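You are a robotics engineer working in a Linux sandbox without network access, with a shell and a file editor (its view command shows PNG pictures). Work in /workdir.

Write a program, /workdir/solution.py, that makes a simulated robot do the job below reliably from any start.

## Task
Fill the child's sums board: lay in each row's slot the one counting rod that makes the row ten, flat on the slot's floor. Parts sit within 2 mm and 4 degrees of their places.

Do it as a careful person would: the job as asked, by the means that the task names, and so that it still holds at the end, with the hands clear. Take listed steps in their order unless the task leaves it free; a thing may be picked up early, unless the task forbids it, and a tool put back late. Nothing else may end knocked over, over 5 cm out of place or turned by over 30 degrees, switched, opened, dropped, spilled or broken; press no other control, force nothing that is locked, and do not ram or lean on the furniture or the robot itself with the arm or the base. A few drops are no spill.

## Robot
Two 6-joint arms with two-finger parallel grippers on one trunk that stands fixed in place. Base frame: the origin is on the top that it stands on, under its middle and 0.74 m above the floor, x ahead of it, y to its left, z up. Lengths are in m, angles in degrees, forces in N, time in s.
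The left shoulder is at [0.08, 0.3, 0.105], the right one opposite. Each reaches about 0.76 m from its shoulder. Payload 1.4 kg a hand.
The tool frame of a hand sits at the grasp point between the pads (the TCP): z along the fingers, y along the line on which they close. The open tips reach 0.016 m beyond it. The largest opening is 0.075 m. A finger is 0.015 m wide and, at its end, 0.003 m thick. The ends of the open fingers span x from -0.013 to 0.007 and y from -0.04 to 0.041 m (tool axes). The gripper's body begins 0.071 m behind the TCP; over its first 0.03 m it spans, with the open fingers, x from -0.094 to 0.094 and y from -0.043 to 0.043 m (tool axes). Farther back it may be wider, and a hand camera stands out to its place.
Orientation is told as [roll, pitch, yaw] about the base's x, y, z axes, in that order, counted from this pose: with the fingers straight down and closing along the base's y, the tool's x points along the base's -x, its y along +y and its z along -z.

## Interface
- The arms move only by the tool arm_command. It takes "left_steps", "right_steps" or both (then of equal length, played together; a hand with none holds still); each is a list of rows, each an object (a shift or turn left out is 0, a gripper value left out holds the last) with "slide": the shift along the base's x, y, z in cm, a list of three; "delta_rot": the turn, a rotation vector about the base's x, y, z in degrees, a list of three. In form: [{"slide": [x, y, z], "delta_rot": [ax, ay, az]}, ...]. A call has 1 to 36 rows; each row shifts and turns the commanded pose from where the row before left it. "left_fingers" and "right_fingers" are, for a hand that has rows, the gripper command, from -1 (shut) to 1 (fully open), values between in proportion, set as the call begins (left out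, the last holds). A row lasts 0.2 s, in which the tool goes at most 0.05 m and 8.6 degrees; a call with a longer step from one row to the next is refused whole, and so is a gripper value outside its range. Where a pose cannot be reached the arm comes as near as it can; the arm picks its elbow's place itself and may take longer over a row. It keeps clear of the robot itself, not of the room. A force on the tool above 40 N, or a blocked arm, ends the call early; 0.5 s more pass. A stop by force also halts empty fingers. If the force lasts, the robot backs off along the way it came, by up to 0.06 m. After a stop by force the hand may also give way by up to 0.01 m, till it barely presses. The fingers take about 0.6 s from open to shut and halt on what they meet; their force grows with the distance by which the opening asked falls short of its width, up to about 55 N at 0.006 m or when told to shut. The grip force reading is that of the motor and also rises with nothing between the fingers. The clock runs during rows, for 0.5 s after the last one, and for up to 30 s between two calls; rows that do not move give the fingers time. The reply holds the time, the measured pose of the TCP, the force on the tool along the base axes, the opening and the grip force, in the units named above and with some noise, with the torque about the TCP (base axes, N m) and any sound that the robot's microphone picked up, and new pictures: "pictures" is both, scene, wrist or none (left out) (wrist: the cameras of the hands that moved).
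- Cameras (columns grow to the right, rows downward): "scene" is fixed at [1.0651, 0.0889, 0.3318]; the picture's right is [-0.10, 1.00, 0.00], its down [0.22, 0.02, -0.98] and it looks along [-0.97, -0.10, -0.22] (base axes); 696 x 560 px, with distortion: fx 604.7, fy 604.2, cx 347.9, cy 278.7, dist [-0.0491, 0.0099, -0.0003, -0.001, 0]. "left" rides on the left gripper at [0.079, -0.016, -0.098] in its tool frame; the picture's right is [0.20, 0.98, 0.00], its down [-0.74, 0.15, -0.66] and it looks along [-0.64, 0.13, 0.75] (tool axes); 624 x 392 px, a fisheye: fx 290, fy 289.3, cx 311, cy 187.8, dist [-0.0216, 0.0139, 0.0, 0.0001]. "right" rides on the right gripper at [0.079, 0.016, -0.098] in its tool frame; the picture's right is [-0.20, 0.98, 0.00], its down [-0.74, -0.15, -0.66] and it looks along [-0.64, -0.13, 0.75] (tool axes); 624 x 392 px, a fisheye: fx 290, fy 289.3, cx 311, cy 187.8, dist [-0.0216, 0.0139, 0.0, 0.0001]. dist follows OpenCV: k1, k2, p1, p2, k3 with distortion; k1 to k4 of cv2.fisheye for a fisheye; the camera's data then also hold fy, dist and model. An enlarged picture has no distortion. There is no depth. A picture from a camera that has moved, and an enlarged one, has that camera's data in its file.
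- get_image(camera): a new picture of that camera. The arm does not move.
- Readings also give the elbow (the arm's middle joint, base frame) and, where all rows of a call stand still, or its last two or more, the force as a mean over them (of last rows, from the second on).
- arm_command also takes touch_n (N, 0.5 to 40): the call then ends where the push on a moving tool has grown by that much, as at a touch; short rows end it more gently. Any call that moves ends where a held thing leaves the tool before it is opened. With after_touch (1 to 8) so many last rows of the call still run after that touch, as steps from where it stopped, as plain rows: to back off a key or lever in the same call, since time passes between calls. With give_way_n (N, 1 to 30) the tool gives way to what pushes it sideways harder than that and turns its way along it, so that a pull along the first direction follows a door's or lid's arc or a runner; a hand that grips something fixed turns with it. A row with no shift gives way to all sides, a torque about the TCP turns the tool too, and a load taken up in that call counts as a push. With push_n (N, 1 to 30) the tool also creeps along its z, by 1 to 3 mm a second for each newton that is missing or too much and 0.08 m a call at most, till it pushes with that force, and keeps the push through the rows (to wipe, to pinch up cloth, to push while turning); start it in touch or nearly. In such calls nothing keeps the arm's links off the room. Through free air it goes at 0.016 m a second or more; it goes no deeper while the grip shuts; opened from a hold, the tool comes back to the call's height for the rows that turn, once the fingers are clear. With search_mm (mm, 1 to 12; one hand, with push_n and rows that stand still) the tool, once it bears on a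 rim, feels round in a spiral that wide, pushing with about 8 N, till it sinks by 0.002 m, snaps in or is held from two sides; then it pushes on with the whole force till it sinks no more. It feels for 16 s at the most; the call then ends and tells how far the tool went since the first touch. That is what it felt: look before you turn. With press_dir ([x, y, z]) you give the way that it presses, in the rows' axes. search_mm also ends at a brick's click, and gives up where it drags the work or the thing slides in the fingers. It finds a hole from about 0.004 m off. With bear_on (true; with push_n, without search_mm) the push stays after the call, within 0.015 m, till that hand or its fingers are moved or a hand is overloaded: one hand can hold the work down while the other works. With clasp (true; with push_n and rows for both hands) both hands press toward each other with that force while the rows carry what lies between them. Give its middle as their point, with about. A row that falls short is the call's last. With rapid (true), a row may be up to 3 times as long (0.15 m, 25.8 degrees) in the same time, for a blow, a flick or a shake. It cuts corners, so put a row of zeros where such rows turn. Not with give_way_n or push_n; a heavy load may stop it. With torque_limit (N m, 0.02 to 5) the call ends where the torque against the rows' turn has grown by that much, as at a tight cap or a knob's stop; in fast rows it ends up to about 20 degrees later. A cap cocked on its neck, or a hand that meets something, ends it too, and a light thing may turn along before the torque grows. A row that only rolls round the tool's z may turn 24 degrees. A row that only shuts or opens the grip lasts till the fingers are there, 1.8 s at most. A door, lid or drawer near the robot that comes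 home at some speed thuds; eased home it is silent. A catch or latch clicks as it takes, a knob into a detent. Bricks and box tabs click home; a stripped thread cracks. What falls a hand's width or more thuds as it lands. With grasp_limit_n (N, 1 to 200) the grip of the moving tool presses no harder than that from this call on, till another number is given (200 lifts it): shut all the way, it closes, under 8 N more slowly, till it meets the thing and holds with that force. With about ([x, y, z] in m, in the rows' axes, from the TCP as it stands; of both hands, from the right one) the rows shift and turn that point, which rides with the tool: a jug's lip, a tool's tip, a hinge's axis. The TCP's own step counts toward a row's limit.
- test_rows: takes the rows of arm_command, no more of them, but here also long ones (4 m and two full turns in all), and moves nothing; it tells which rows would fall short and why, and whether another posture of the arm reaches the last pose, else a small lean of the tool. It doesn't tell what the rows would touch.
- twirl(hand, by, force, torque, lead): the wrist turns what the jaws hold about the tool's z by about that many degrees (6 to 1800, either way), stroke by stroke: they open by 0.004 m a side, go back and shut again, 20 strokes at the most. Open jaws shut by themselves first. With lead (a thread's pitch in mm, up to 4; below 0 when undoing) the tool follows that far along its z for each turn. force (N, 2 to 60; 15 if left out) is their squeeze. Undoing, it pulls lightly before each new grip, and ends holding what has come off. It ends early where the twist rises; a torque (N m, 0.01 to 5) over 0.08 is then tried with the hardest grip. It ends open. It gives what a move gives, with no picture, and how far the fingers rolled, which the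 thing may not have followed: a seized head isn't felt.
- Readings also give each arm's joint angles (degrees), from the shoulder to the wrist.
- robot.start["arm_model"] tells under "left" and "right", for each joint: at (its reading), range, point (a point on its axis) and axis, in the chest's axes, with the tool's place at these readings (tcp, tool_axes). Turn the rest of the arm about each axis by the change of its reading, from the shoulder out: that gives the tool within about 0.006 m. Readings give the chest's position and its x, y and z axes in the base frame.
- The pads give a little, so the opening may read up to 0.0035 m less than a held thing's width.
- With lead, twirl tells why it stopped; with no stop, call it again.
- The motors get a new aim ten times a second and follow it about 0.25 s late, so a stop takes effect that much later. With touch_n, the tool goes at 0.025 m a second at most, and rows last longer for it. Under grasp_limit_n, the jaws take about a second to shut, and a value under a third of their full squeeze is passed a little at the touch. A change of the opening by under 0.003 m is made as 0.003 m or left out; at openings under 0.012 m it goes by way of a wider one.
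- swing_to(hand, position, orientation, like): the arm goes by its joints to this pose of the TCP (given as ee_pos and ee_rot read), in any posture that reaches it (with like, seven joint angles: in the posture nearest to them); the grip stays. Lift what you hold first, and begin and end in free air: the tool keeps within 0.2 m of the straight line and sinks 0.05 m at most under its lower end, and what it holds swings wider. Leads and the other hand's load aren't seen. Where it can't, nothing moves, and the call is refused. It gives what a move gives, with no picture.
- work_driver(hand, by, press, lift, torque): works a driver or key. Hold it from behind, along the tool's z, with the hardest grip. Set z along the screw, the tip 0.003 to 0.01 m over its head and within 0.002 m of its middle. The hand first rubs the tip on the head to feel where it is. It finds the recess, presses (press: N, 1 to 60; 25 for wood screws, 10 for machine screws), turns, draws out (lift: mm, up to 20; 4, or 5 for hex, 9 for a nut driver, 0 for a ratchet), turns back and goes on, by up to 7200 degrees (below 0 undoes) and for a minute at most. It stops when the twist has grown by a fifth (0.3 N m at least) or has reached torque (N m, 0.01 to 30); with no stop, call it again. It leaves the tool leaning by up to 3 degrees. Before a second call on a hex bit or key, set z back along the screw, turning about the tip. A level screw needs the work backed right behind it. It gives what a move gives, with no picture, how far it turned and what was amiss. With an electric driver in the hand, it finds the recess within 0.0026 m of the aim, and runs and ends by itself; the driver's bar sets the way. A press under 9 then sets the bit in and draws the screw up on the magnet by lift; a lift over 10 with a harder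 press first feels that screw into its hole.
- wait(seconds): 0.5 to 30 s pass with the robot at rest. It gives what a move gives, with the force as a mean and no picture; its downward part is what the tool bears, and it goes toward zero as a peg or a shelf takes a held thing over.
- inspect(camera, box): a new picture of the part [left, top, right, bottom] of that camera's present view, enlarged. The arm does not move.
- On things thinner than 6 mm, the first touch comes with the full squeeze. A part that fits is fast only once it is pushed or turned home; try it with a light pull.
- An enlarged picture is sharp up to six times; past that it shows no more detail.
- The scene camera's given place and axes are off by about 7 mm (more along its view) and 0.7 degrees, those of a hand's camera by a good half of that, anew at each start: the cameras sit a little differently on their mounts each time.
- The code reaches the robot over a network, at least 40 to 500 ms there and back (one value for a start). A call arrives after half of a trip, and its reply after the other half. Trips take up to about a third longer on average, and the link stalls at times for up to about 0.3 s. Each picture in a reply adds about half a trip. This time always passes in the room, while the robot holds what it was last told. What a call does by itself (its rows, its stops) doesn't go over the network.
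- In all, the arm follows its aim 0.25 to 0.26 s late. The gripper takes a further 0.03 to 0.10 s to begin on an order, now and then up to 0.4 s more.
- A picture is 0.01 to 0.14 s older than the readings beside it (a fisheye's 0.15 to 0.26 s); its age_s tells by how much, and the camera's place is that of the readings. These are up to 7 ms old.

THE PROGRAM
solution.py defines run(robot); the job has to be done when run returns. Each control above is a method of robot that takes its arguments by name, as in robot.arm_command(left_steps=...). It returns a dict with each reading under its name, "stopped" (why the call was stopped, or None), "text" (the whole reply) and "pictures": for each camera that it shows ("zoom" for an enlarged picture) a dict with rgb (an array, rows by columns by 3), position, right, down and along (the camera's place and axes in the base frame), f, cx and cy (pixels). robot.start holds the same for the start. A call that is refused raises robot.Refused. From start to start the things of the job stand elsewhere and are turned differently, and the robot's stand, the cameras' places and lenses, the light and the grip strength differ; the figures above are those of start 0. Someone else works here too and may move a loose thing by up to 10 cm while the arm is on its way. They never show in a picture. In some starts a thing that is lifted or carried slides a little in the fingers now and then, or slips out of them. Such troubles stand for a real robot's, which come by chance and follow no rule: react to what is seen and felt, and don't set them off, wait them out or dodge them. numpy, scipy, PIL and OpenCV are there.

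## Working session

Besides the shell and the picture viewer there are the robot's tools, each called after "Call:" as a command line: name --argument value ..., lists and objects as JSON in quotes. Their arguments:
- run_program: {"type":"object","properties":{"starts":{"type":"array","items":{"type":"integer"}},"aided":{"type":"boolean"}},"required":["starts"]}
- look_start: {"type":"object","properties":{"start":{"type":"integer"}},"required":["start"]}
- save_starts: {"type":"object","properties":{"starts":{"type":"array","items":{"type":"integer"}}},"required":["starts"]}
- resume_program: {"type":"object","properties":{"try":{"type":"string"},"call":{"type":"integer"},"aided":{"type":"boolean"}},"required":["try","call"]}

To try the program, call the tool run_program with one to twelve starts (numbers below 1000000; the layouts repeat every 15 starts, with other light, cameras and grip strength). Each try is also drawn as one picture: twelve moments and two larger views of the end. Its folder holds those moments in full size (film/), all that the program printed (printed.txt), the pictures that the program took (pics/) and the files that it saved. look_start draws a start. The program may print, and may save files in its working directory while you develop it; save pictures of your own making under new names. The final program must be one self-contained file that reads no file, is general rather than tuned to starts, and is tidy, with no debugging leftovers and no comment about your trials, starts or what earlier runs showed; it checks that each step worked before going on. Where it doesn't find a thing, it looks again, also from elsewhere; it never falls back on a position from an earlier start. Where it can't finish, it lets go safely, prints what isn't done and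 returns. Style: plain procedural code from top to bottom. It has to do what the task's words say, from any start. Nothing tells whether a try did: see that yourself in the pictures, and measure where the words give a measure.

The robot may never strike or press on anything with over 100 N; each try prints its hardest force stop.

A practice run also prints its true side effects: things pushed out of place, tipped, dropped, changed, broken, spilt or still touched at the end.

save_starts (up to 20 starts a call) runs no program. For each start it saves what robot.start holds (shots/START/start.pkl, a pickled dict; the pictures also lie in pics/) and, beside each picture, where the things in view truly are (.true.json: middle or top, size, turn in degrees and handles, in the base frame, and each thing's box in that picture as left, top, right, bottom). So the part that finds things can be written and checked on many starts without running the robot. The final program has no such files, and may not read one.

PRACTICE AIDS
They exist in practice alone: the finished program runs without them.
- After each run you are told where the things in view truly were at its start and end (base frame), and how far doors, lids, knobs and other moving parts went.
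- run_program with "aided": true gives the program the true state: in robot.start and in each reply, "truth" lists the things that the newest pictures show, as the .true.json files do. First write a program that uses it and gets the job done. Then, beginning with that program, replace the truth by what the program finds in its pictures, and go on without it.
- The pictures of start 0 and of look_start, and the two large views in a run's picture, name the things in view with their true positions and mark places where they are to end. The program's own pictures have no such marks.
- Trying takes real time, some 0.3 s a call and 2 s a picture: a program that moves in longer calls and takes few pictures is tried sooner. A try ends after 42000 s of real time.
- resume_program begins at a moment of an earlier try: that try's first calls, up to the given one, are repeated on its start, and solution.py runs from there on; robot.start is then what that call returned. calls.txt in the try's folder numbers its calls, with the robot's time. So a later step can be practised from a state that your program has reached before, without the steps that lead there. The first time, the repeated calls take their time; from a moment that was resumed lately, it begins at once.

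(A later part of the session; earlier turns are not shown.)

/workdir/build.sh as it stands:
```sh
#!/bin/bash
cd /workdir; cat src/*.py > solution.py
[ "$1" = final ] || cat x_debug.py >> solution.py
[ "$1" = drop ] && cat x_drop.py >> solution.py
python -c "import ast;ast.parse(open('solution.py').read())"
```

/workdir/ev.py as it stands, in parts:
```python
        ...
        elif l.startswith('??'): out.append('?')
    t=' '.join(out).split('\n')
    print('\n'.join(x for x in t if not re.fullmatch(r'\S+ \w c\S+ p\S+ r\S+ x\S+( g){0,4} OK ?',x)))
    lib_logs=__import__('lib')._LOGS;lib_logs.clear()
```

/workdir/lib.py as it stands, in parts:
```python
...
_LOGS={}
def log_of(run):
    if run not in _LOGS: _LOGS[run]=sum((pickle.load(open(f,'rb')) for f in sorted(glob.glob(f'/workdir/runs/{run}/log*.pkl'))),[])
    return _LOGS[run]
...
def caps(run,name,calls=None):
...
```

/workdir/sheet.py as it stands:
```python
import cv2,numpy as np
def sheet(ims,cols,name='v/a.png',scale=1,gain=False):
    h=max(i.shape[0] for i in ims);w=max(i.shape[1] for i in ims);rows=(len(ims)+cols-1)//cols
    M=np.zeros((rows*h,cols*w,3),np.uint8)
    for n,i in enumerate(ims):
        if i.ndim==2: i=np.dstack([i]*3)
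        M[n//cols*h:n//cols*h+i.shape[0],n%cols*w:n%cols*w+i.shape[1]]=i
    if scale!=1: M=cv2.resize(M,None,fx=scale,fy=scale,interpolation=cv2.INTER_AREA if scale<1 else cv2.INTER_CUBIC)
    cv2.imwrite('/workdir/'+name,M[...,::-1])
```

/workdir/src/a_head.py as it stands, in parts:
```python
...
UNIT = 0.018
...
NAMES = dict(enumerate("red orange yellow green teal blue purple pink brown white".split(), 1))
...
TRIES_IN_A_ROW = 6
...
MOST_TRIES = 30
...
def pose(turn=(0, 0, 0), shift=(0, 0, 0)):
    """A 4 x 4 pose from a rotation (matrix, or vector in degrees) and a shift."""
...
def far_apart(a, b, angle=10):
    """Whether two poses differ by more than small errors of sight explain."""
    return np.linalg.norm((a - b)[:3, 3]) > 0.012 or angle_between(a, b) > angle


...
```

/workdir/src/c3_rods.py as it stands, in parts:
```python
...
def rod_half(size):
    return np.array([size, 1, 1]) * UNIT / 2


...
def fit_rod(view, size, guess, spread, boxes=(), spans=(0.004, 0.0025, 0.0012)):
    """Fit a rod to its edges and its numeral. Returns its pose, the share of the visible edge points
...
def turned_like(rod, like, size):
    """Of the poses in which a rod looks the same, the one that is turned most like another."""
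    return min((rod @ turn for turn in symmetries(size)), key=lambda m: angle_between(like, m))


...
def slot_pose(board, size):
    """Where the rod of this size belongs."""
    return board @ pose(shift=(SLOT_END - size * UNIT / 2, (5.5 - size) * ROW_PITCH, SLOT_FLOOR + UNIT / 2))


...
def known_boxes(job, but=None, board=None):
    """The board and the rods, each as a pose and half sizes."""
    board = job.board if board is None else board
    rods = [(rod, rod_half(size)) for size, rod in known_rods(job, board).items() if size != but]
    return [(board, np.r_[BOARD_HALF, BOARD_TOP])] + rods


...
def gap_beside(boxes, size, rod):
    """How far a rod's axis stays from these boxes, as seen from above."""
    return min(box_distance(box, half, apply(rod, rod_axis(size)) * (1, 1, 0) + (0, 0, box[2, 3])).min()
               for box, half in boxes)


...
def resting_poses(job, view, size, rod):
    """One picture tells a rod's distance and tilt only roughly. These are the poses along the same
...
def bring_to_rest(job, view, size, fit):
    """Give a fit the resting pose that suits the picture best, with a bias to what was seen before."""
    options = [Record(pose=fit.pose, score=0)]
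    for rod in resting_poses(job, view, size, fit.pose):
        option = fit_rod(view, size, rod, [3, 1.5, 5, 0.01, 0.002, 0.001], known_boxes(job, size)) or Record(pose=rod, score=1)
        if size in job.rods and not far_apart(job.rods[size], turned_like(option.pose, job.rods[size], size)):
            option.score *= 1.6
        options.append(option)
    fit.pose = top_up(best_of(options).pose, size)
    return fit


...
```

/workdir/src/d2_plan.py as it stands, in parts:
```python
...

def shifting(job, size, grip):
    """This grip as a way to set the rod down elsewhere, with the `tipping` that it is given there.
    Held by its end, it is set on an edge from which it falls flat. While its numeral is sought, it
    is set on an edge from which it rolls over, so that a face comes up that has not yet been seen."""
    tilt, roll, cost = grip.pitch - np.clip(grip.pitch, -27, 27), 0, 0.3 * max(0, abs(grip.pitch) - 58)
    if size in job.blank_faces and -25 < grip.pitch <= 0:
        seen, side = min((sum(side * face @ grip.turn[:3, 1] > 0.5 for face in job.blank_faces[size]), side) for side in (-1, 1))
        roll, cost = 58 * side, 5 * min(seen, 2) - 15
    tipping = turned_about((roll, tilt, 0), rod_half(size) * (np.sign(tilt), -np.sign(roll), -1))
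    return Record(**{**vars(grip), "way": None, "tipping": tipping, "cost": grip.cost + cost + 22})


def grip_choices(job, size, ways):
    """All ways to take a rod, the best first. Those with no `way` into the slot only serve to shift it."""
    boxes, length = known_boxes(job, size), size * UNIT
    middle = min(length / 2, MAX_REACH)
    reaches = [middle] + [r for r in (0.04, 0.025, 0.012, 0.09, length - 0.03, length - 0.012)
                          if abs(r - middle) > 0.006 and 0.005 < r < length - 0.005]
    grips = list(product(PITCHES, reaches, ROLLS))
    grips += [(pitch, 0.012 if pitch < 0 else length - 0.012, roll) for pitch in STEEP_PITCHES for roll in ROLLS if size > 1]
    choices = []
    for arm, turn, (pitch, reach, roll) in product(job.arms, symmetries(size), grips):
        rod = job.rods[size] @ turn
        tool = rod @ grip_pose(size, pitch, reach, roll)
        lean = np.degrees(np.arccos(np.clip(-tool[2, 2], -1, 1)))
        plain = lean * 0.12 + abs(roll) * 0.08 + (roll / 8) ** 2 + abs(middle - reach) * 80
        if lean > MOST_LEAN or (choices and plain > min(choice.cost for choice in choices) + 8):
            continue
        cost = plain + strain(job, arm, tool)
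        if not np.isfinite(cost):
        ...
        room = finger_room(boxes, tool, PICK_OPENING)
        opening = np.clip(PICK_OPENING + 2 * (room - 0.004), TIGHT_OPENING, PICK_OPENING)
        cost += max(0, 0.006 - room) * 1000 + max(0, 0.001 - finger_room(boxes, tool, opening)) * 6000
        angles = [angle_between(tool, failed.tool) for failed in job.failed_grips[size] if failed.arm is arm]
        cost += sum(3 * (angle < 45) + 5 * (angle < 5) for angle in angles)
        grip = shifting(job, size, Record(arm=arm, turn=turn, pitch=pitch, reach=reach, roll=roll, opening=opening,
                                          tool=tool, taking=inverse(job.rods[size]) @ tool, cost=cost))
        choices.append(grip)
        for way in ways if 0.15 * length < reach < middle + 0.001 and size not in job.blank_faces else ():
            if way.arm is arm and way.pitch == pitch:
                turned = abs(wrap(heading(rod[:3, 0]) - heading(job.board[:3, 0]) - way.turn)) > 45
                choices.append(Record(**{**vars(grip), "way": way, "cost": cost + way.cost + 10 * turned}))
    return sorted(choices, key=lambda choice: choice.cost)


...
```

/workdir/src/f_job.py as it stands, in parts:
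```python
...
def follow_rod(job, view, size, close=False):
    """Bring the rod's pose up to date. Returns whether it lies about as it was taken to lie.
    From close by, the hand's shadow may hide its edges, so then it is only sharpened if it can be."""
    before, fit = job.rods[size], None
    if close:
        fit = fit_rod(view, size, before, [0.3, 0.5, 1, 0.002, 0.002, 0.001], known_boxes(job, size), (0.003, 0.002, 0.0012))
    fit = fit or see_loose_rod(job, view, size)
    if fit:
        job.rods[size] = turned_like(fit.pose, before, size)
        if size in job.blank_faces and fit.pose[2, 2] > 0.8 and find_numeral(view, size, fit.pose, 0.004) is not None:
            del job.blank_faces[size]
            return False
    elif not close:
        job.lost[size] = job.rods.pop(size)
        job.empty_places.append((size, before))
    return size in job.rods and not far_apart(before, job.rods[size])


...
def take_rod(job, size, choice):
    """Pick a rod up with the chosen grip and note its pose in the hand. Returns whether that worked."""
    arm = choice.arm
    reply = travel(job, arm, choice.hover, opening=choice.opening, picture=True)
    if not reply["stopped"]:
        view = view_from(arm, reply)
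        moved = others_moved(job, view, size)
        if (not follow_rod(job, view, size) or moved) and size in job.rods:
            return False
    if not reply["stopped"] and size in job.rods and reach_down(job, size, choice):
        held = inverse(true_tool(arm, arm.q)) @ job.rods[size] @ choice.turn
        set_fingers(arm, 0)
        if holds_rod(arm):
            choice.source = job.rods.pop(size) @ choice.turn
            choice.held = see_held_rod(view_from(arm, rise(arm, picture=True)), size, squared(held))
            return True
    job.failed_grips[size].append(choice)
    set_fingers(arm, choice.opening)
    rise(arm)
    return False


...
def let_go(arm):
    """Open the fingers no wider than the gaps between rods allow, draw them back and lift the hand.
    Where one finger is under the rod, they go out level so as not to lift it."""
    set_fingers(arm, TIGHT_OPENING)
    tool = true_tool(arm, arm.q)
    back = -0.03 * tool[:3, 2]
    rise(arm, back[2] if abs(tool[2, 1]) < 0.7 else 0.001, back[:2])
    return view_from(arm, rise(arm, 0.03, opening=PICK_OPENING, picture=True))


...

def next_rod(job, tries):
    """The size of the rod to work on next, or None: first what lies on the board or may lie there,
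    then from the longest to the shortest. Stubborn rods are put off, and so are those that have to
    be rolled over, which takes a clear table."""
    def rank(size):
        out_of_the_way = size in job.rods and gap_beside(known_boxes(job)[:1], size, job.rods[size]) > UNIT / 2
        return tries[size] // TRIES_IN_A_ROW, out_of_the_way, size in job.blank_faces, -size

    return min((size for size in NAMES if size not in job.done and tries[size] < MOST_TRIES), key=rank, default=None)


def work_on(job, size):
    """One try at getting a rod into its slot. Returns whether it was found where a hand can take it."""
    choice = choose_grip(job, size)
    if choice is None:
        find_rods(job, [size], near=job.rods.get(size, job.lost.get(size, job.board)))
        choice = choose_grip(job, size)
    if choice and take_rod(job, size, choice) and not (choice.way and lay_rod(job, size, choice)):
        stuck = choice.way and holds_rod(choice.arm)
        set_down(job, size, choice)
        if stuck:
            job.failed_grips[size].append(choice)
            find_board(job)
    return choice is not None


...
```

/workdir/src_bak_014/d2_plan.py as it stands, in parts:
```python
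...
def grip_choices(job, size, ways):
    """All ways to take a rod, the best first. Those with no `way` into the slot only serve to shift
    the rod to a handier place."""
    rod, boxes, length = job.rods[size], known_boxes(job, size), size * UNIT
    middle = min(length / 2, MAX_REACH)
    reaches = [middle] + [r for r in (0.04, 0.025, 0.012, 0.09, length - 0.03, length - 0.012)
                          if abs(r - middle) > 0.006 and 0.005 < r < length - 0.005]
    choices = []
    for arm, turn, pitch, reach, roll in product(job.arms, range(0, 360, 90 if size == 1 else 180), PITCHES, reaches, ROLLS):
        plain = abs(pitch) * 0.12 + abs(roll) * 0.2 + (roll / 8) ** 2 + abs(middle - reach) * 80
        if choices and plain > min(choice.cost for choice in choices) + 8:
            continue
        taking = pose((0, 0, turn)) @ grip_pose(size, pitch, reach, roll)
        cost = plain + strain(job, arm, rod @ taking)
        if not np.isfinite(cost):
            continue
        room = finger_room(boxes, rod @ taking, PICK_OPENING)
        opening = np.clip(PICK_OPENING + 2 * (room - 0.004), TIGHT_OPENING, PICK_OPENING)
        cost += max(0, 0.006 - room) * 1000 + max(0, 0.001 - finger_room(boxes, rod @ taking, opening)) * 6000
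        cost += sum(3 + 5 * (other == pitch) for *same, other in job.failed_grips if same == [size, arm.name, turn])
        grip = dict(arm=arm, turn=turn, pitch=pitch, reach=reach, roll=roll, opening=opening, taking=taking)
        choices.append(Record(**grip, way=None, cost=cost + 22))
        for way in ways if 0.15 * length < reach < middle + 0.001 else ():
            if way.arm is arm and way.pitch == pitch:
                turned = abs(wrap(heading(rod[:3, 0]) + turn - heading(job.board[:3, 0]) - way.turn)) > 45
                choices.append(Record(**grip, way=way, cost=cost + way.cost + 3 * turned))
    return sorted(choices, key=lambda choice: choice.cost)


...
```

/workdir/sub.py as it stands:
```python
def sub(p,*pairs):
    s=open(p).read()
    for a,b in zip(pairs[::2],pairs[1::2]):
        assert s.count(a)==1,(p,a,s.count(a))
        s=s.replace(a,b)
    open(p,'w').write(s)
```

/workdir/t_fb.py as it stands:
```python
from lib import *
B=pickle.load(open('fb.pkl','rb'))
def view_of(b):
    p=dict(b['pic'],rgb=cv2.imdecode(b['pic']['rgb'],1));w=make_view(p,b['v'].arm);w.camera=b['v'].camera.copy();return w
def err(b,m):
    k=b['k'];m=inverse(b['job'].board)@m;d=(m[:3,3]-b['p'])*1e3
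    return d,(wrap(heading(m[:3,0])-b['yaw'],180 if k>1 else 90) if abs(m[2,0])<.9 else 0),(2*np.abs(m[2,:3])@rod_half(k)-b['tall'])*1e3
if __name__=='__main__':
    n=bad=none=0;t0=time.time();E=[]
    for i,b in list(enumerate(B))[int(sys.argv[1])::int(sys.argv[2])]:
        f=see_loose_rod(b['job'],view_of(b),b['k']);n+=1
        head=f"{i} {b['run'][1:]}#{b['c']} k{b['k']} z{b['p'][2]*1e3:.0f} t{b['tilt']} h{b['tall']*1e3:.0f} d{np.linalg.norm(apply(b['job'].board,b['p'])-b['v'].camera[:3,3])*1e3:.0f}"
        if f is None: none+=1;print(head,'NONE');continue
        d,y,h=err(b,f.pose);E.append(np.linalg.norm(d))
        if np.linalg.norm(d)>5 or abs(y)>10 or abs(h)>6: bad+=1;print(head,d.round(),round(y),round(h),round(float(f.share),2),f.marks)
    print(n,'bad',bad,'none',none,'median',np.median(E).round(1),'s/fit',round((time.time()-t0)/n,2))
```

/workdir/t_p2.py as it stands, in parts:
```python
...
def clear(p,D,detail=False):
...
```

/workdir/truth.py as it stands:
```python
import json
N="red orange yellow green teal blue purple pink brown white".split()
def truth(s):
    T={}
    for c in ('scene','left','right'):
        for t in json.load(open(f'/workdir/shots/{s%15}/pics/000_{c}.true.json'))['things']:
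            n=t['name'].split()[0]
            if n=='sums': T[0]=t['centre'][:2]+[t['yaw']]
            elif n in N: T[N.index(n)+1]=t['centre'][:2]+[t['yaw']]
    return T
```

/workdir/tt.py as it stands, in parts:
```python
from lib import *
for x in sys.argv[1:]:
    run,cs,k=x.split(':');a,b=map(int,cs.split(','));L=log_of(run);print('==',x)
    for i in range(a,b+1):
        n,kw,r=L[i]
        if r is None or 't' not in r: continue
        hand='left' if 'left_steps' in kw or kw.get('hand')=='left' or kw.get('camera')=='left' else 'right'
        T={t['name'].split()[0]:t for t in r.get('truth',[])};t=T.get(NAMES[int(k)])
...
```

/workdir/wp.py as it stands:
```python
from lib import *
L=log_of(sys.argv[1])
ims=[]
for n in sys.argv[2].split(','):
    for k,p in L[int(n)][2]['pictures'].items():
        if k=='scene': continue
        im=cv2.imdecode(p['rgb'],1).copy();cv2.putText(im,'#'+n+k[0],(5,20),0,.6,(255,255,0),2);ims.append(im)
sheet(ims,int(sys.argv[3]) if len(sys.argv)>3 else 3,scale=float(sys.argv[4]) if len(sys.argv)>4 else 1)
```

```bash
cd /workdir && export OMP_NUM_THREADS=1; python - <<'E'
from sub import sub
sub('src/c3_rods.py','''    """Give a fit the resting pose that suits the picture best, with a bias to what was seen before."""
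    options = [Record(pose=fit.pose, score=0)]
    for rod in resting_poses(job, view, size, fit.pose):
        option = fit_rod(view, size, rod, [3, 1.5, 5, 0.01, 0.002, 0.001], known_boxes(job, size)) or Record(pose=rod, score=1)
        if size in job.rods and not far_apart(job.rods[size], turned_like(option.pose, job.rods[size], size)):
            option.score *= 1.6
        options.append(option)
''','''    """Give a fit the resting pose that suits the picture best, rather flat and rather as it was before."""
    options, before, boxes = [Record(pose=fit.pose, score=0)], job.rods.get(size), known_boxes(job, size)
    for rod in resting_poses(job, view, size, fit.pose):
        option = fit_rod(view, size, rod, [3, 1.5, 5, 0.01, 0.002, 0.001], boxes) or Record(pose=rod, score=1)
        as_before = before is not None and not far_apart(before, turned_like(option.pose, before, size))
        option.score *= (1 + 0.6 * as_before) * (1 + 0.5 * (abs(rod[2, 1]) < 0.1))
        options.append(option)
''')
sub('src/d2_plan.py','''def shifting(''','''def is_blocked(job, size):
    """Whether another rod lies in or over this rod's slot."""
    slot = slot_pose(job.board, size)
    return any(gap_beside([(rod, rod_half(other))], size, slot) < 0.016 for other, rod in job.rods.items() if other != size)


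def shifting(''',
'''    choices = []
    for arm, turn, (pitch''','''    choices, ways = [], [] if size in job.blank_faces or is_blocked(job, size) else ways
    for arm, turn, (pitch''',
" < middle + 0.001 and size not in job.blank_faces else ():"," < middle + 0.001 else ():")
s=open('src/f_job.py').read()
i=s.index('def next_rod');j=s.index('def work_on')
s=s[:i]+'''def next_rod(job, tries):
    """The size of the rod to work on next, or None: first what lies or may lie on the board or on
    another rod, then from the longest to the shortest. Stubborn rods are put off, and so are those
    that have to be rolled over, which takes a clear table. A rod whose slot is blocked has to wait."""
    def on_table(size):
        return size in job.rods and job.rods[size][2, 3] < UNIT / 2 + 0.006

    def rank(size):
        return tries[size] // TRIES_IN_A_ROW, on_table(size), on_table(size) == (size in job.blank_faces), -size

    return min((size for size in NAMES if size not in job.done and tries[size] < MOST_TRIES
                and not (on_table(size) and is_blocked(job, size))), key=rank, default=None)


'''+s[j:]
open('src/f_job.py','w').write(s)
E
python mk_fb.py 016_start21 016_start22 016_start23 && (python t_fb.py 0 2 > /tmp/o1 & python t_fb.py 1 2 > /tmp/o2; wait; sort -n /tmp/o1 /tmp/o2)
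cat > /tmp/a.py <<'E'
import sys;sys.path.insert(0,'/workdir')
from lib import *
Z=[]
for f in sorted(glob.glob('caps/01[4567]*')):
    z=[(r.pose[2,3]-.009)*1e3 for c,a,r,by in caps(f[5:-4],'see_loose_rod') if r and len(a)>3 and not a[3] and r.share>.65]
    print(f,np.percentile(z,[0,50,95,100]).round(1))
E
python /tmp/a.py
```

```text
016_start21 95
016_start22 101
016_start23 105
1 14_start11#145 k2 z18 t90 h36 d308 NONE
13 15_start19#111 k8 z25 t90 h18 d167 [-0. -2.  1.] 0 9 0.99 2
24 15_start20#74 k9 z21 t89 h43 d231 [-6.  2.  1.] 4 0 0.96 1
27 15_start20#106 k8 z21 t86 h41 d212 [1. 3. 5.] 2 -21 0.95 1
31 17_start24#27 k10 z17 t174 h35 d277 [31. -4.  2.] -2 4 0.75 2
32 17_start24#31 k10 z17 t174 h35 d180 [ 9. -1.  1.] -1 1 0.97 1
51 17_start28#49 k9 z25 t90 h18 d216 [-3. -1. -0.] 1 10 0.96 2
52 bad 5 none 3 median 1.4 s/fit 1.74
53 bad 10 none 1 median 1.7 s/fit 1.85
74 17_start28#741 k3 z23 t90 h29 d162 [13.  0. 31.] 0 25 0.56 2
75 17_start28#743 k3 z23 t90 h29 d210 NONE
76 17_start28#746 k3 z23 t90 h29 d308 [-2. -2.  9.] 9 5 1.0 2
78 17_start28#752 k3 z23 t90 h29 d175 [ 4. -1.  3.] -1 7 0.76 2
79 17_start28#784 k3 z30 t89 h42 d162 [2. 2. 5.] 1 -5 1.0 2
80 17_start28#786 k3 z30 t89 h42 d164 [2. 3. 4.] 2 -4 1.0 2
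84 16_start21#42 k9 z26 t90 h20 d235 [-25.  -3.  -0.] 0 0 0.82 1
90 16_start21#149 k6 z25 t90 h18 d209 [-7. -1. -1.] -2 12 1.0 1
94 16_start21#319 k9 z26 t90 h20 d197 [-0.  2. -2.] -1 29 0.96 2
96 16_start22#53 k9 z25 t22 h32 d191 [-2.  1.  0.] -1 -13 0.81 3
97 16_start22#54 k9 z25 t22 h32 d178 NONE
98 16_start22#55 k9 z25 t22 h32 d161 NONE
caps/014_start0.pkl [-2.9 -0.5  0.3  0.7]
caps/014_start1.pkl [-2.4 -0.6  0.1  1.4]
caps/014_start10.pkl [-2.5 -0.5  0.4  1.5]
caps/014_start11.pkl [-2.2 -0.4  0.5  2.6]
caps/014_start12.pkl [-1.9 -0.4  0.7  1.6]
caps/014_start13.pkl [-2.8 -0.5  0.5  1.2]
caps/014_start3.pkl [-3.  -0.6  0.2  1.4]
caps/014_start9.pkl [-1.9 -0.4  0.8  1.5]
caps/015_start17.pkl [-3.1 -0.7  0.5  1.2]
caps/015_start19.pkl [-3.  -0.6  0.4  0.9]
caps/015_start20.pkl [-2.3 -0.4  0.8  1.9]
caps/016_start21.pkl [-1.9 -0.5  0.3  0.5]
caps/016_start22.pkl [-2.1 -0.7  0.6  2.7]
caps/016_start23.pkl [-1.7 -0.5  1.   3.2]
caps/017_start24.pkl [-4.6 -0.5  0.7  2.4]
caps/017_start25.pkl [-2.8 -0.5  0.4  2.1]
caps/017_start26.pkl [-2.9 -0.5  0.5  0.6]
caps/017_start28.pkl [-2.8 -0.6  0.5  1.9]
```

```bash
cd /workdir && python - <<'E'
from sub import sub
sub('src/f_job.py',"UNIT / 2 + 0.006","UNIT / 2 + 0.005","on_table(size) == (size in job.blank_faces)","on_table(size) and size in job.blank_faces")
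sub('ev.py',"    t=' '.join(out).split('\\n')","    t=' '.join(out);t=re.sub(r'ns\\d+#\\d+ ','',t);t=re.sub(r'\\.0\\b','',t);t=re.sub(r'follow #\\d+ \\d+ moved set_down; set_down \\d+ #\\d+ True;','sd',t);t=re.sub(r'; NOT TAKEN \\d+ #\\d+ False;','',t).split('\\n')")
E
./build.sh drop
```

```text
(no output)
```

Call:
run_program --starts '[28,29]' --aided true

```text
start 28: the program ran to its end; ended at 922 s after 307 calls; force stops 0; side effects: none; picture: runs/018_start28/film.png
truly, at the start (base frame, m): sums board middle [0.302, 0.295, 0.008], turned 89.0 degrees; red counting rod middle [0.26, 0.108, 0.009], turned 78.0 degrees; orange counting rod middle [0.391, 0.485, 0.009], turned 57.0 degrees; yellow counting rod middle [0.093, 0.456, 0.009], turned 81.0 degrees; green counting rod middle [0.362, 0.052, 0.009], turned 58.0 degrees; teal counting rod middle [0.056, 0.123, 0.009], turned 106.0 degrees; blue counting rod middle [0.335, 0.561, 0.009], turned 82.0 degrees; purple counting rod middle [0.205, 0.06, 0.009], turned 76.0 degrees; pink counting rod middle [0.461, 0.547, 0.009], turned 76.0 degrees; brown counting rod middle [0.255, 0.557, 0.009], turned 88.0 degrees; white counting rod middle [0.294, 0.008, 0.009], turned 90.0 degrees; clamp leaflet middle [0.103, 0.509, -0.247], turned 82.0 degrees
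truly, at the end (base frame, m): sums board middle [0.298, 0.296, 0.008], turned 89.0 degrees; red counting rod middle [0.165, 0.372, 0.018], turned 90.0 degrees; orange counting rod middle [0.194, 0.362, 0.018], turned 89.0 degrees; yellow counting rod middle [0.224, 0.353, 0.018], turned -91.0 degrees; green counting rod middle [0.254, 0.344, 0.018], turned 89.0 degrees; teal counting rod middle [0.284, 0.335, 0.018], turned 90.0 degrees; blue counting rod middle [0.314, 0.326, 0.018], turned 89.0 degrees; purple counting rod middle [0.344, 0.316, 0.018], turned 90.0 degrees; pink counting rod middle [0.374, 0.306, 0.018], turned 89.0 degrees; brown counting rod middle [0.404, 0.298, 0.018], turned 89.0 degrees; white counting rod middle [0.434, 0.288, 0.018], turned 89.0 degrees
All ten rods were seen lying in their slots.
52 events

start 29: the program ran to its end; ended at 1235 s after 385 calls; force stops 0; side effects: none; picture: runs/018_start29/film.png
truly, at the start (base frame, m): sums board middle [0.247, -0.073, 0.008], turned 82.0 degrees; red counting rod middle [0.259, -0.233, 0.009], turned 96.0 degrees; orange counting rod middle [0.357, 0.145, 0.009], turned 102.0 degrees; yellow counting rod middle [0.175, 0.164, 0.009], turned 62.0 degrees; green counting rod middle [0.324, -0.313, 0.009], turned 95.0 degrees; teal counting rod middle [-0.005, -0.124, 0.009], turned 49.0 degrees; blue counting rod middle [0.295, 0.16, 0.009], turned 93.0 degrees; purple counting rod middle [0.129, -0.328, 0.009], turned 78.0 degrees; pink counting rod middle [0.434, 0.16, 0.009], turned 83.0 degrees; brown counting rod middle [0.233, 0.165, 0.009], turned 73.0 degrees; white counting rod middle [0.227, -0.378, 0.009], turned 94.0 degrees
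truly, at the end (base frame, m): sums board middle [0.248, -0.072, 0.008], turned 82.0 degrees; red counting rod middle [0.123, 0.02, 0.018], turned 83.0 degrees; orange counting rod middle [0.152, 0.008, 0.018], turned 83.0 degrees; yellow counting rod middle [0.181, -0.005, 0.018], turned -97.0 degrees; green counting rod middle [0.209, -0.019, 0.018], turned 83.0 degrees; teal counting rod middle [0.238, -0.031, 0.018], turned -98.0 degrees; blue counting rod middle [0.267, -0.044, 0.018], turned 83.0 degrees; purple counting rod middle [0.295, -0.057, 0.018], turned 82.0 degrees; pink counting rod middle [0.324, -0.07, 0.018], turned 82.0 degrees; brown counting rod middle [0.352, -0.083, 0.018], turned -98.0 degrees; white counting rod middle [0.381, -0.096, 0.018], turned 82.0 degrees
All ten rods were seen lying in their slots.
56 events
```

```bash
cd /workdir; python ev.py '018*' | cut -c1-170; cat > tilt.py <<'E'
from lib import *
import lib
for d in sorted(glob.glob('runs/'+sys.argv[1])):
    run=d[5:];last={}
    for n,k,r in log_of(run):
        if r and r.get('pictures'):
            for t in r.get('truth',[]): last[t['name'].split()[0]]=t
    if last: print(run,'tilt',[last[NAMES[k]]['tilt'] for k in NAMES])
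    lib._LOGS.clear()
E
python tilt.py '01[678]*'
```

```text
===== 018_start28
board #8 6 [299.6, 295.6, 88.9]; find #12 [1, 2, 3, 4, 5, 6, 7, 8, 9, 10] missing [] fingers [5, 4]; 
9#29 l c0.2 p0 r0 x55 DROP[36,-107,25 y-1 t57] 
9#44 l c19.8 p-8 r16 x55 SHIFT tip [-58, 0] [292, 192] 0; follow #46 9 moved take_rod 
9#47 l c13.6 p-8 r8 x55 SHIFT tip [-58, 0] [292, 192] 0; follow #48 9 moved take_rod 
9#49 l c10.7 p0 r0 x12 SHIFT tip [-58, 0] [262, 102] 0; follow #50 9 moved take_rod 
9#51 l c20 p-8 r16 x55 SHIFT tip [-58, 0] [292, 192] 0; follow #52 9 moved take_rod 
9#53 l c13.2 p-8 r8 x25 SHIFT tip [-58, 0] [262, 102] 0; sd 
3#137 l c1.8 p16 r0 x27 DROP[98,75,25 y-2 t90] 
3#151 l c7 p0 r0 x27 SHIFT tip [-58, 0] [-318, 80] 0; sd 
1#179 l c1.7 p16 r0 x9 DROP[75,134,18 y1 t0] 
3#208 l c7 p0 r0 x27 SHIFT tip [58, 0] [-258, 110] 1; sd 
3#219 l c7 p0 r0 x27 SHIFT tip [58, 0] [-258, 110] 2; sd 
3#230 l c12 p0 r0 x27 SHIFT tip [-58, 0] [-318, 80] 3; sd 
3#242 l c12 p0 r0 x27 SHIFT tip [-58, 0] [-318, 80] 4; sd 
9#255 l c7 p0 r0 x55 SHIFT tip [-58, 0] [292, 192] 1; follow #257 9 moved take_rod 
9#258 l c10.2 p0 r0 x55 g g g NOT SEATED 9 #271 put_in; put_in failed #271; slid #273 [0, 4.5, 0, -1.1, 0, 1.1]; g slid #274 [0, -4.5, 0, 1.2, 0, 0.5]; g OK 
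3#281 l c12 p0 r0 x27 SHIFT tip [58, 0] [210, 32] 5; sd 
3#292 l c-0.2 p0 r0 x27 g OK END #307 t 921.6 cpu 118.9;
===== 018_start29
board #8 6 [238, -73.5, 82]; find #16 [1, 2, 3, 4, 5, 6, 7, 8, 9, 10] missing [] fingers [5, 5]; 
9#37 l c0.9 p-8 r0 x55 DROP[182,-60,18 y2 t90] 
9#53 r c12.4 p-24 r0 x12 SHIFT tip [-58, 0] [318, -40] 0; sd 
8#66 l c0.2 p0 r0 x55 DROP 
8#80 l c1 p0 r0 x55 g g g OK ? ? ? ? ? 
7#101 r c41.8 p24 r-16 x114 SHIFT tip [0, 0] [-300, -100] 0; DROP 
5#130 l c2.2 p0 r0 x45 DROP 
5#145 r c8.2 p0 r0 x45 SHIFT tip [-58, 0] [202, -18] 0; sd 
4#156 r c1.9 p0 r0 x12 DROP 
3#187 l c0 p0 r0 x27 DROP 
9#230 l c7.1 p0 r0 x55 SHIFT tip [-58, 0] [218, -92] 1; sd 
9#243 l c7.5 p0 r0 x55 SHIFT tip [-58, 0] [218, -92] 2; sd 
9#254 l c13.3 p0 r0 x55 SHIFT tip [-58, 0] [218, -92] 3; follow #255 9 moved take_rod 
7#271 r c9.4 p0 r0 x55 SHIFT tip [-58, 0] [318, -100] 0; follow #272 7 moved take_rod 
5#287 l c7 p0 r0 x45 SHIFT tip [58, 0] [-258, -100] 1; sd 
5#302 r c7 p0 r0 x45 SHIFT tip [58, 0] [228, -40] 2; sd 
3#331 l c7 p0 r0 x27 SHIFT tip [-58, 0] [240, -58] 0; follow #342 3 UNSEEN set_down; set_down 3 #342 False; 
3#342 NO GRIP find #363 [3] missing [] fingers [5, 5]; 
3#366 l c7 p0 r0 x27 SHIFT tip [-58, 0] [240, -58] 1; follow #367 3 moved take_rod 
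3#368 l c0.1 p0 r0 x27 g OK END #385 t 1234.7 cpu 181.2;
016_start21 tilt [0, 0, 0, 0, 0, 0, 0, 0, 0, 0]
016_start22 tilt [0, 0, 0, 0, 0, 0, 0, 0, 0, 0]
016_start23 tilt [0, 0, 0, 0, 0, 0, 0, 0, 0, 0]
017_start24 tilt [0, 0, 0, 0, 0, 0, 0, 0, 0, 0]
017_start25 tilt [0, 0, 0, 0, 0, 0, 0, 0, 0, 0]
017_start26 tilt [0, 0, 0, 0, 0, 0, 0, 0, 0, 0]
017_start28 tilt [90, 0, 89, 0, 0, 0, 0, 0, 0, 0]
018_start28 tilt [0, 0, 0, 0, 0, 0, 0, 0, 0, 0]
018_start29 tilt [0, 0, 0, 0, 0, 0, 0, 0, 0, 0]
```

```bash
cd /workdir && python tt.py 018_start29:336,344:3 018_start29:363,367:3 018_start28:214,255:3 | grep -E "==|PIC" | cut -c1-170; python wp.py 018_start29 342,363 2
```

```text
== 018_start29:336,344:3
336 arm_c l 7 t 1042.3 tcp [219 110  71] op 17.1 gf 52.8  PIC (array([218, 114,  56]), 21.0, 90, [0.047, 0.065])
338 arm_c l 3 t 1052.3 tcp [318 157  74] op 17.1 gf 53.2  PIC (array([336, 156,  61]), -98.0, 32, [0.049, 0.074])
342 arm_c l 5 t 1060.8 tcp [295 159  62] op 31.8 gf 0.1  PIC (array([327, 157,   9]), -100.0, 0, [0.0, 0.018])
343 arm_c l 27 t 1067.4 tcp [242 196 204] op 74.9 gf 0.1  PIC (array([327, 157,   9]), -100.0, 0, [0.0, 0.018])
344 arm_c l 7 t 1069.8 tcp [342 138 199] op 74.9 gf 0.0  PIC (array([327, 157,   9]), -100.0, 0, [0.0, 0.018])
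== 018_start29:363,367:3
363 arm_c r 14 t 1159.7 tcp [ 112 -101  202] op 74.9 gf 0.0  PIC (array([327, 157,   9]), -100.0, 0, [0.0, 0.018])
367 arm_c l 31 t 1176.9 tcp [326 157  72] op 31.8 gf 0.0  PIC (array([327, 157,   9]), -100.0, 0, [0.0, 0.018])
== 018_start28:214,255:3
214 arm_c l 18 t 641.4 tcp [185  53  72] op 16.9 gf 52.4  PIC (array([186,  41,  59]), 179.0, 122, [0.047, 0.072])
218 arm_c l 5 t 649.4 tcp [183  79  60] op 32.0 gf 0.0  PIC (array([183,  50,   9]), -179.0, 90, [0.0, 0.018])
220 arm_c l 19 t 656.3 tcp [178  44  70] op 32.0 gf 0.0  PIC (array([183,  50,   9]), -179.0, 90, [0.0, 0.018])
221 arm_c l 6 t 658.5 tcp [182  49  48] op 32.0 gf 0.1  PIC (array([183,  50,   9]), -179.0, 90, [0.0, 0.018])
222 arm_c l 8 t 660.8 tcp [178  47  26] op 32.0 gf 0.1  PIC (array([183,  50,   9]), -179.0, 90, [0.0, 0.018])
224 arm_c l 7 t 664.4 tcp [181  48  71] op 16.9 gf 52.2  PIC (array([185,  48,  54]), -178.0, 90, [0.045, 0.063])
225 arm_c l 18 t 669.5 tcp [184  52  73] op 16.9 gf 52.1  PIC (array([186,  40,  60]), 179.0, 32, [0.048, 0.073])
229 arm_c l 5 t 677.8 tcp [185  74  60] op 32.0 gf 0.1  PIC (array([184,  26,   9]), 179.0, 90, [0.0, 0.018])
231 arm_c l 19 t 685.0 tcp [179  22  71] op 32.0 gf 0.1  PIC (array([184,  26,   9]), 179.0, 90, [0.0, 0.018])
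232 arm_c l 6 t 687.2 tcp [183  25  48] op 32.0 gf 0.1  PIC (array([184,  26,   9]), 179.0, 90, [0.0, 0.018])
233 arm_c l 9 t 689.8 tcp [179  23  26] op 32.0 gf 0.1  PIC (array([184,  26,   9]), 179.0, 90, [0.0, 0.018])
235 arm_c l 7 t 693.1 tcp [180  24  72] op 16.9 gf 51.6  PIC (array([185,  25,  55]), 179.0, 90, [0.046, 0.064])
237 arm_c l 27 t 707.9 tcp [213 -10  66] op 16.9 gf 52.0  PIC (array([214, -18,  55]), 0.0, 148, [0.043, 0.068])
241 arm_c l 5 t 715.7 tcp [217  12  60] op 32.0 gf 0.2  PIC (array([216, -36,   9]), -1.0, 90, [0.0, 0.018])
244 arm_c l 19 t 730.7 tcp [207 -38  72] op 32.0 gf 0.1  PIC (array([216, -36,   9]), -1.0, 90, [0.0, 0.018])
245 arm_c l 6 t 732.9 tcp [216 -35  50] op 32.0 gf 0.1  PIC (array([216, -36,   9]), -1.0, 90, [0.0, 0.018])
246 arm_c l 9 t 735.4 tcp [212 -36  27] op 32.0 gf 0.0  PIC (array([216, -36,   9]), -1.0, 90, [0.0, 0.018])
248 arm_c l 7 t 738.7 tcp [214 -35  72] op 16.9 gf 52.1  PIC (array([216, -35,  54]), -1.0, 90, [0.045, 0.063])
250 arm_c l 25 t 753.1 tcp [214 -10  69] op 16.9 gf 52.0  PIC (array([215, -18,  58]), 180.0, 32, [0.045, 0.07])
254 arm_c l 5 t 761.1 tcp [217  16  60] op 32.0 gf 0.0  PIC (array([217, -32,   9]), 180.0, 90, [0.0, 0.018])
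```

View /workdir/v/a.png

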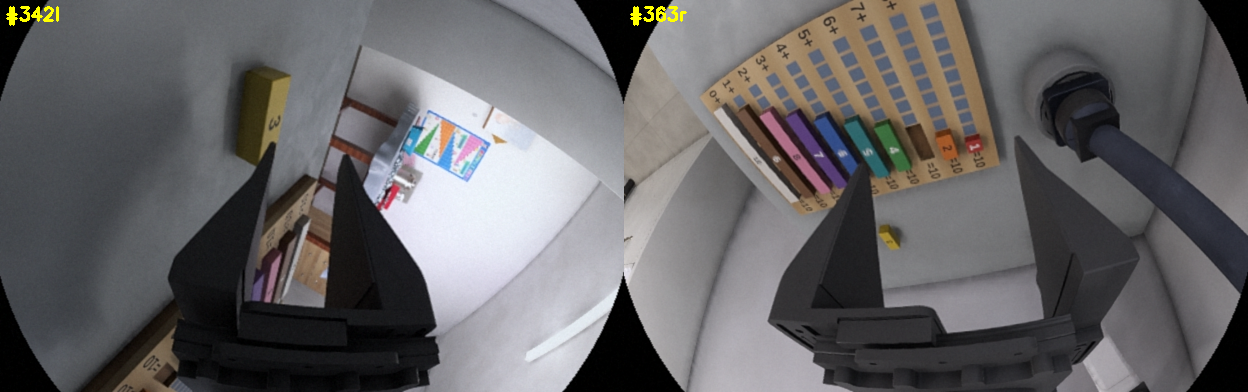

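```bash
cd /workdir && python - <<'E'
from sub import sub
sub('src/f_job.py','''        job.lost[size] = job.rods.pop(size)
        job.empty_places.append((size, before))
''','''        job.lost[size] = job.rods.pop(size)
''',
'''        if (not follow_rod(job, view, size) or moved) and size in job.rods:
            return False
''','''        if (not follow_rod(job, view, size) or moved) and size in job.rods:
            return False
        if size not in job.rods:
            job.empty_places.append((size, job.lost[size]))
''',
"< 0.7 else 0.001, back[:2])","< 0.7 else -0.002, back[:2])")
E
./build.sh final; grep -c "_note\|_dropped" solution.py
```

```text
0
```

Call:
run_program --starts '[41]'

```text
start 41: the program ran to its end; ended at 587 s after 165 calls; force stops 0; side effects: none; picture: runs/019_start41/film.png
truly, at the start (base frame, m): sums board middle [0.276, 0.011, 0.008], turned 89.0 degrees; red counting rod middle [0.236, -0.157, 0.009], turned 108.0 degrees; orange counting rod middle [0.34, 0.221, 0.009], turned 63.0 degrees; yellow counting rod middle [0.046, 0.149, 0.009], turned 50.0 degrees; green counting rod middle [0.385, -0.183, 0.009], turned 65.0 degrees; teal counting rod middle [0.112, -0.192, 0.009], turned 94.0 degrees; blue counting rod middle [0.282, 0.242, 0.009], turned 88.0 degrees; purple counting rod middle [0.225, -0.267, 0.009], turned 99.0 degrees; pink counting rod middle [0.393, 0.229, 0.009], turned 91.0 degrees; brown counting rod middle [0.227, 0.256, 0.009], turned 77.0 degrees; white counting rod middle [0.298, -0.264, 0.009], turned 87.0 degrees
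truly, at the end (base frame, m): sums board middle [0.275, 0.017, 0.008], turned 88.0 degrees; red counting rod middle [0.142, 0.096, 0.018], turned 88.0 degrees; orange counting rod middle [0.172, 0.086, 0.018], turned 88.0 degrees; yellow counting rod middle [0.202, 0.077, 0.018], turned 88.0 degrees; green counting rod middle [0.231, 0.066, 0.018], turned 88.0 degrees; teal counting rod middle [0.261, 0.056, 0.018], turned 88.0 degrees; blue counting rod middle [0.291, 0.047, 0.018], turned 88.0 degrees; purple counting rod middle [0.321, 0.036, 0.018], turned 88.0 degrees; pink counting rod middle [0.35, 0.027, 0.018], turned 88.0 degrees; brown counting rod middle [0.38, 0.017, 0.018], turned 88.0 degrees; white counting rod middle [0.41, 0.006, 0.018], turned 88.0 degrees
All ten rods were seen lying in their slots.
```

```bash
cd /workdir && cp solution.py solution_clean_019.py && ./build.sh
```

```text
(no output)
```

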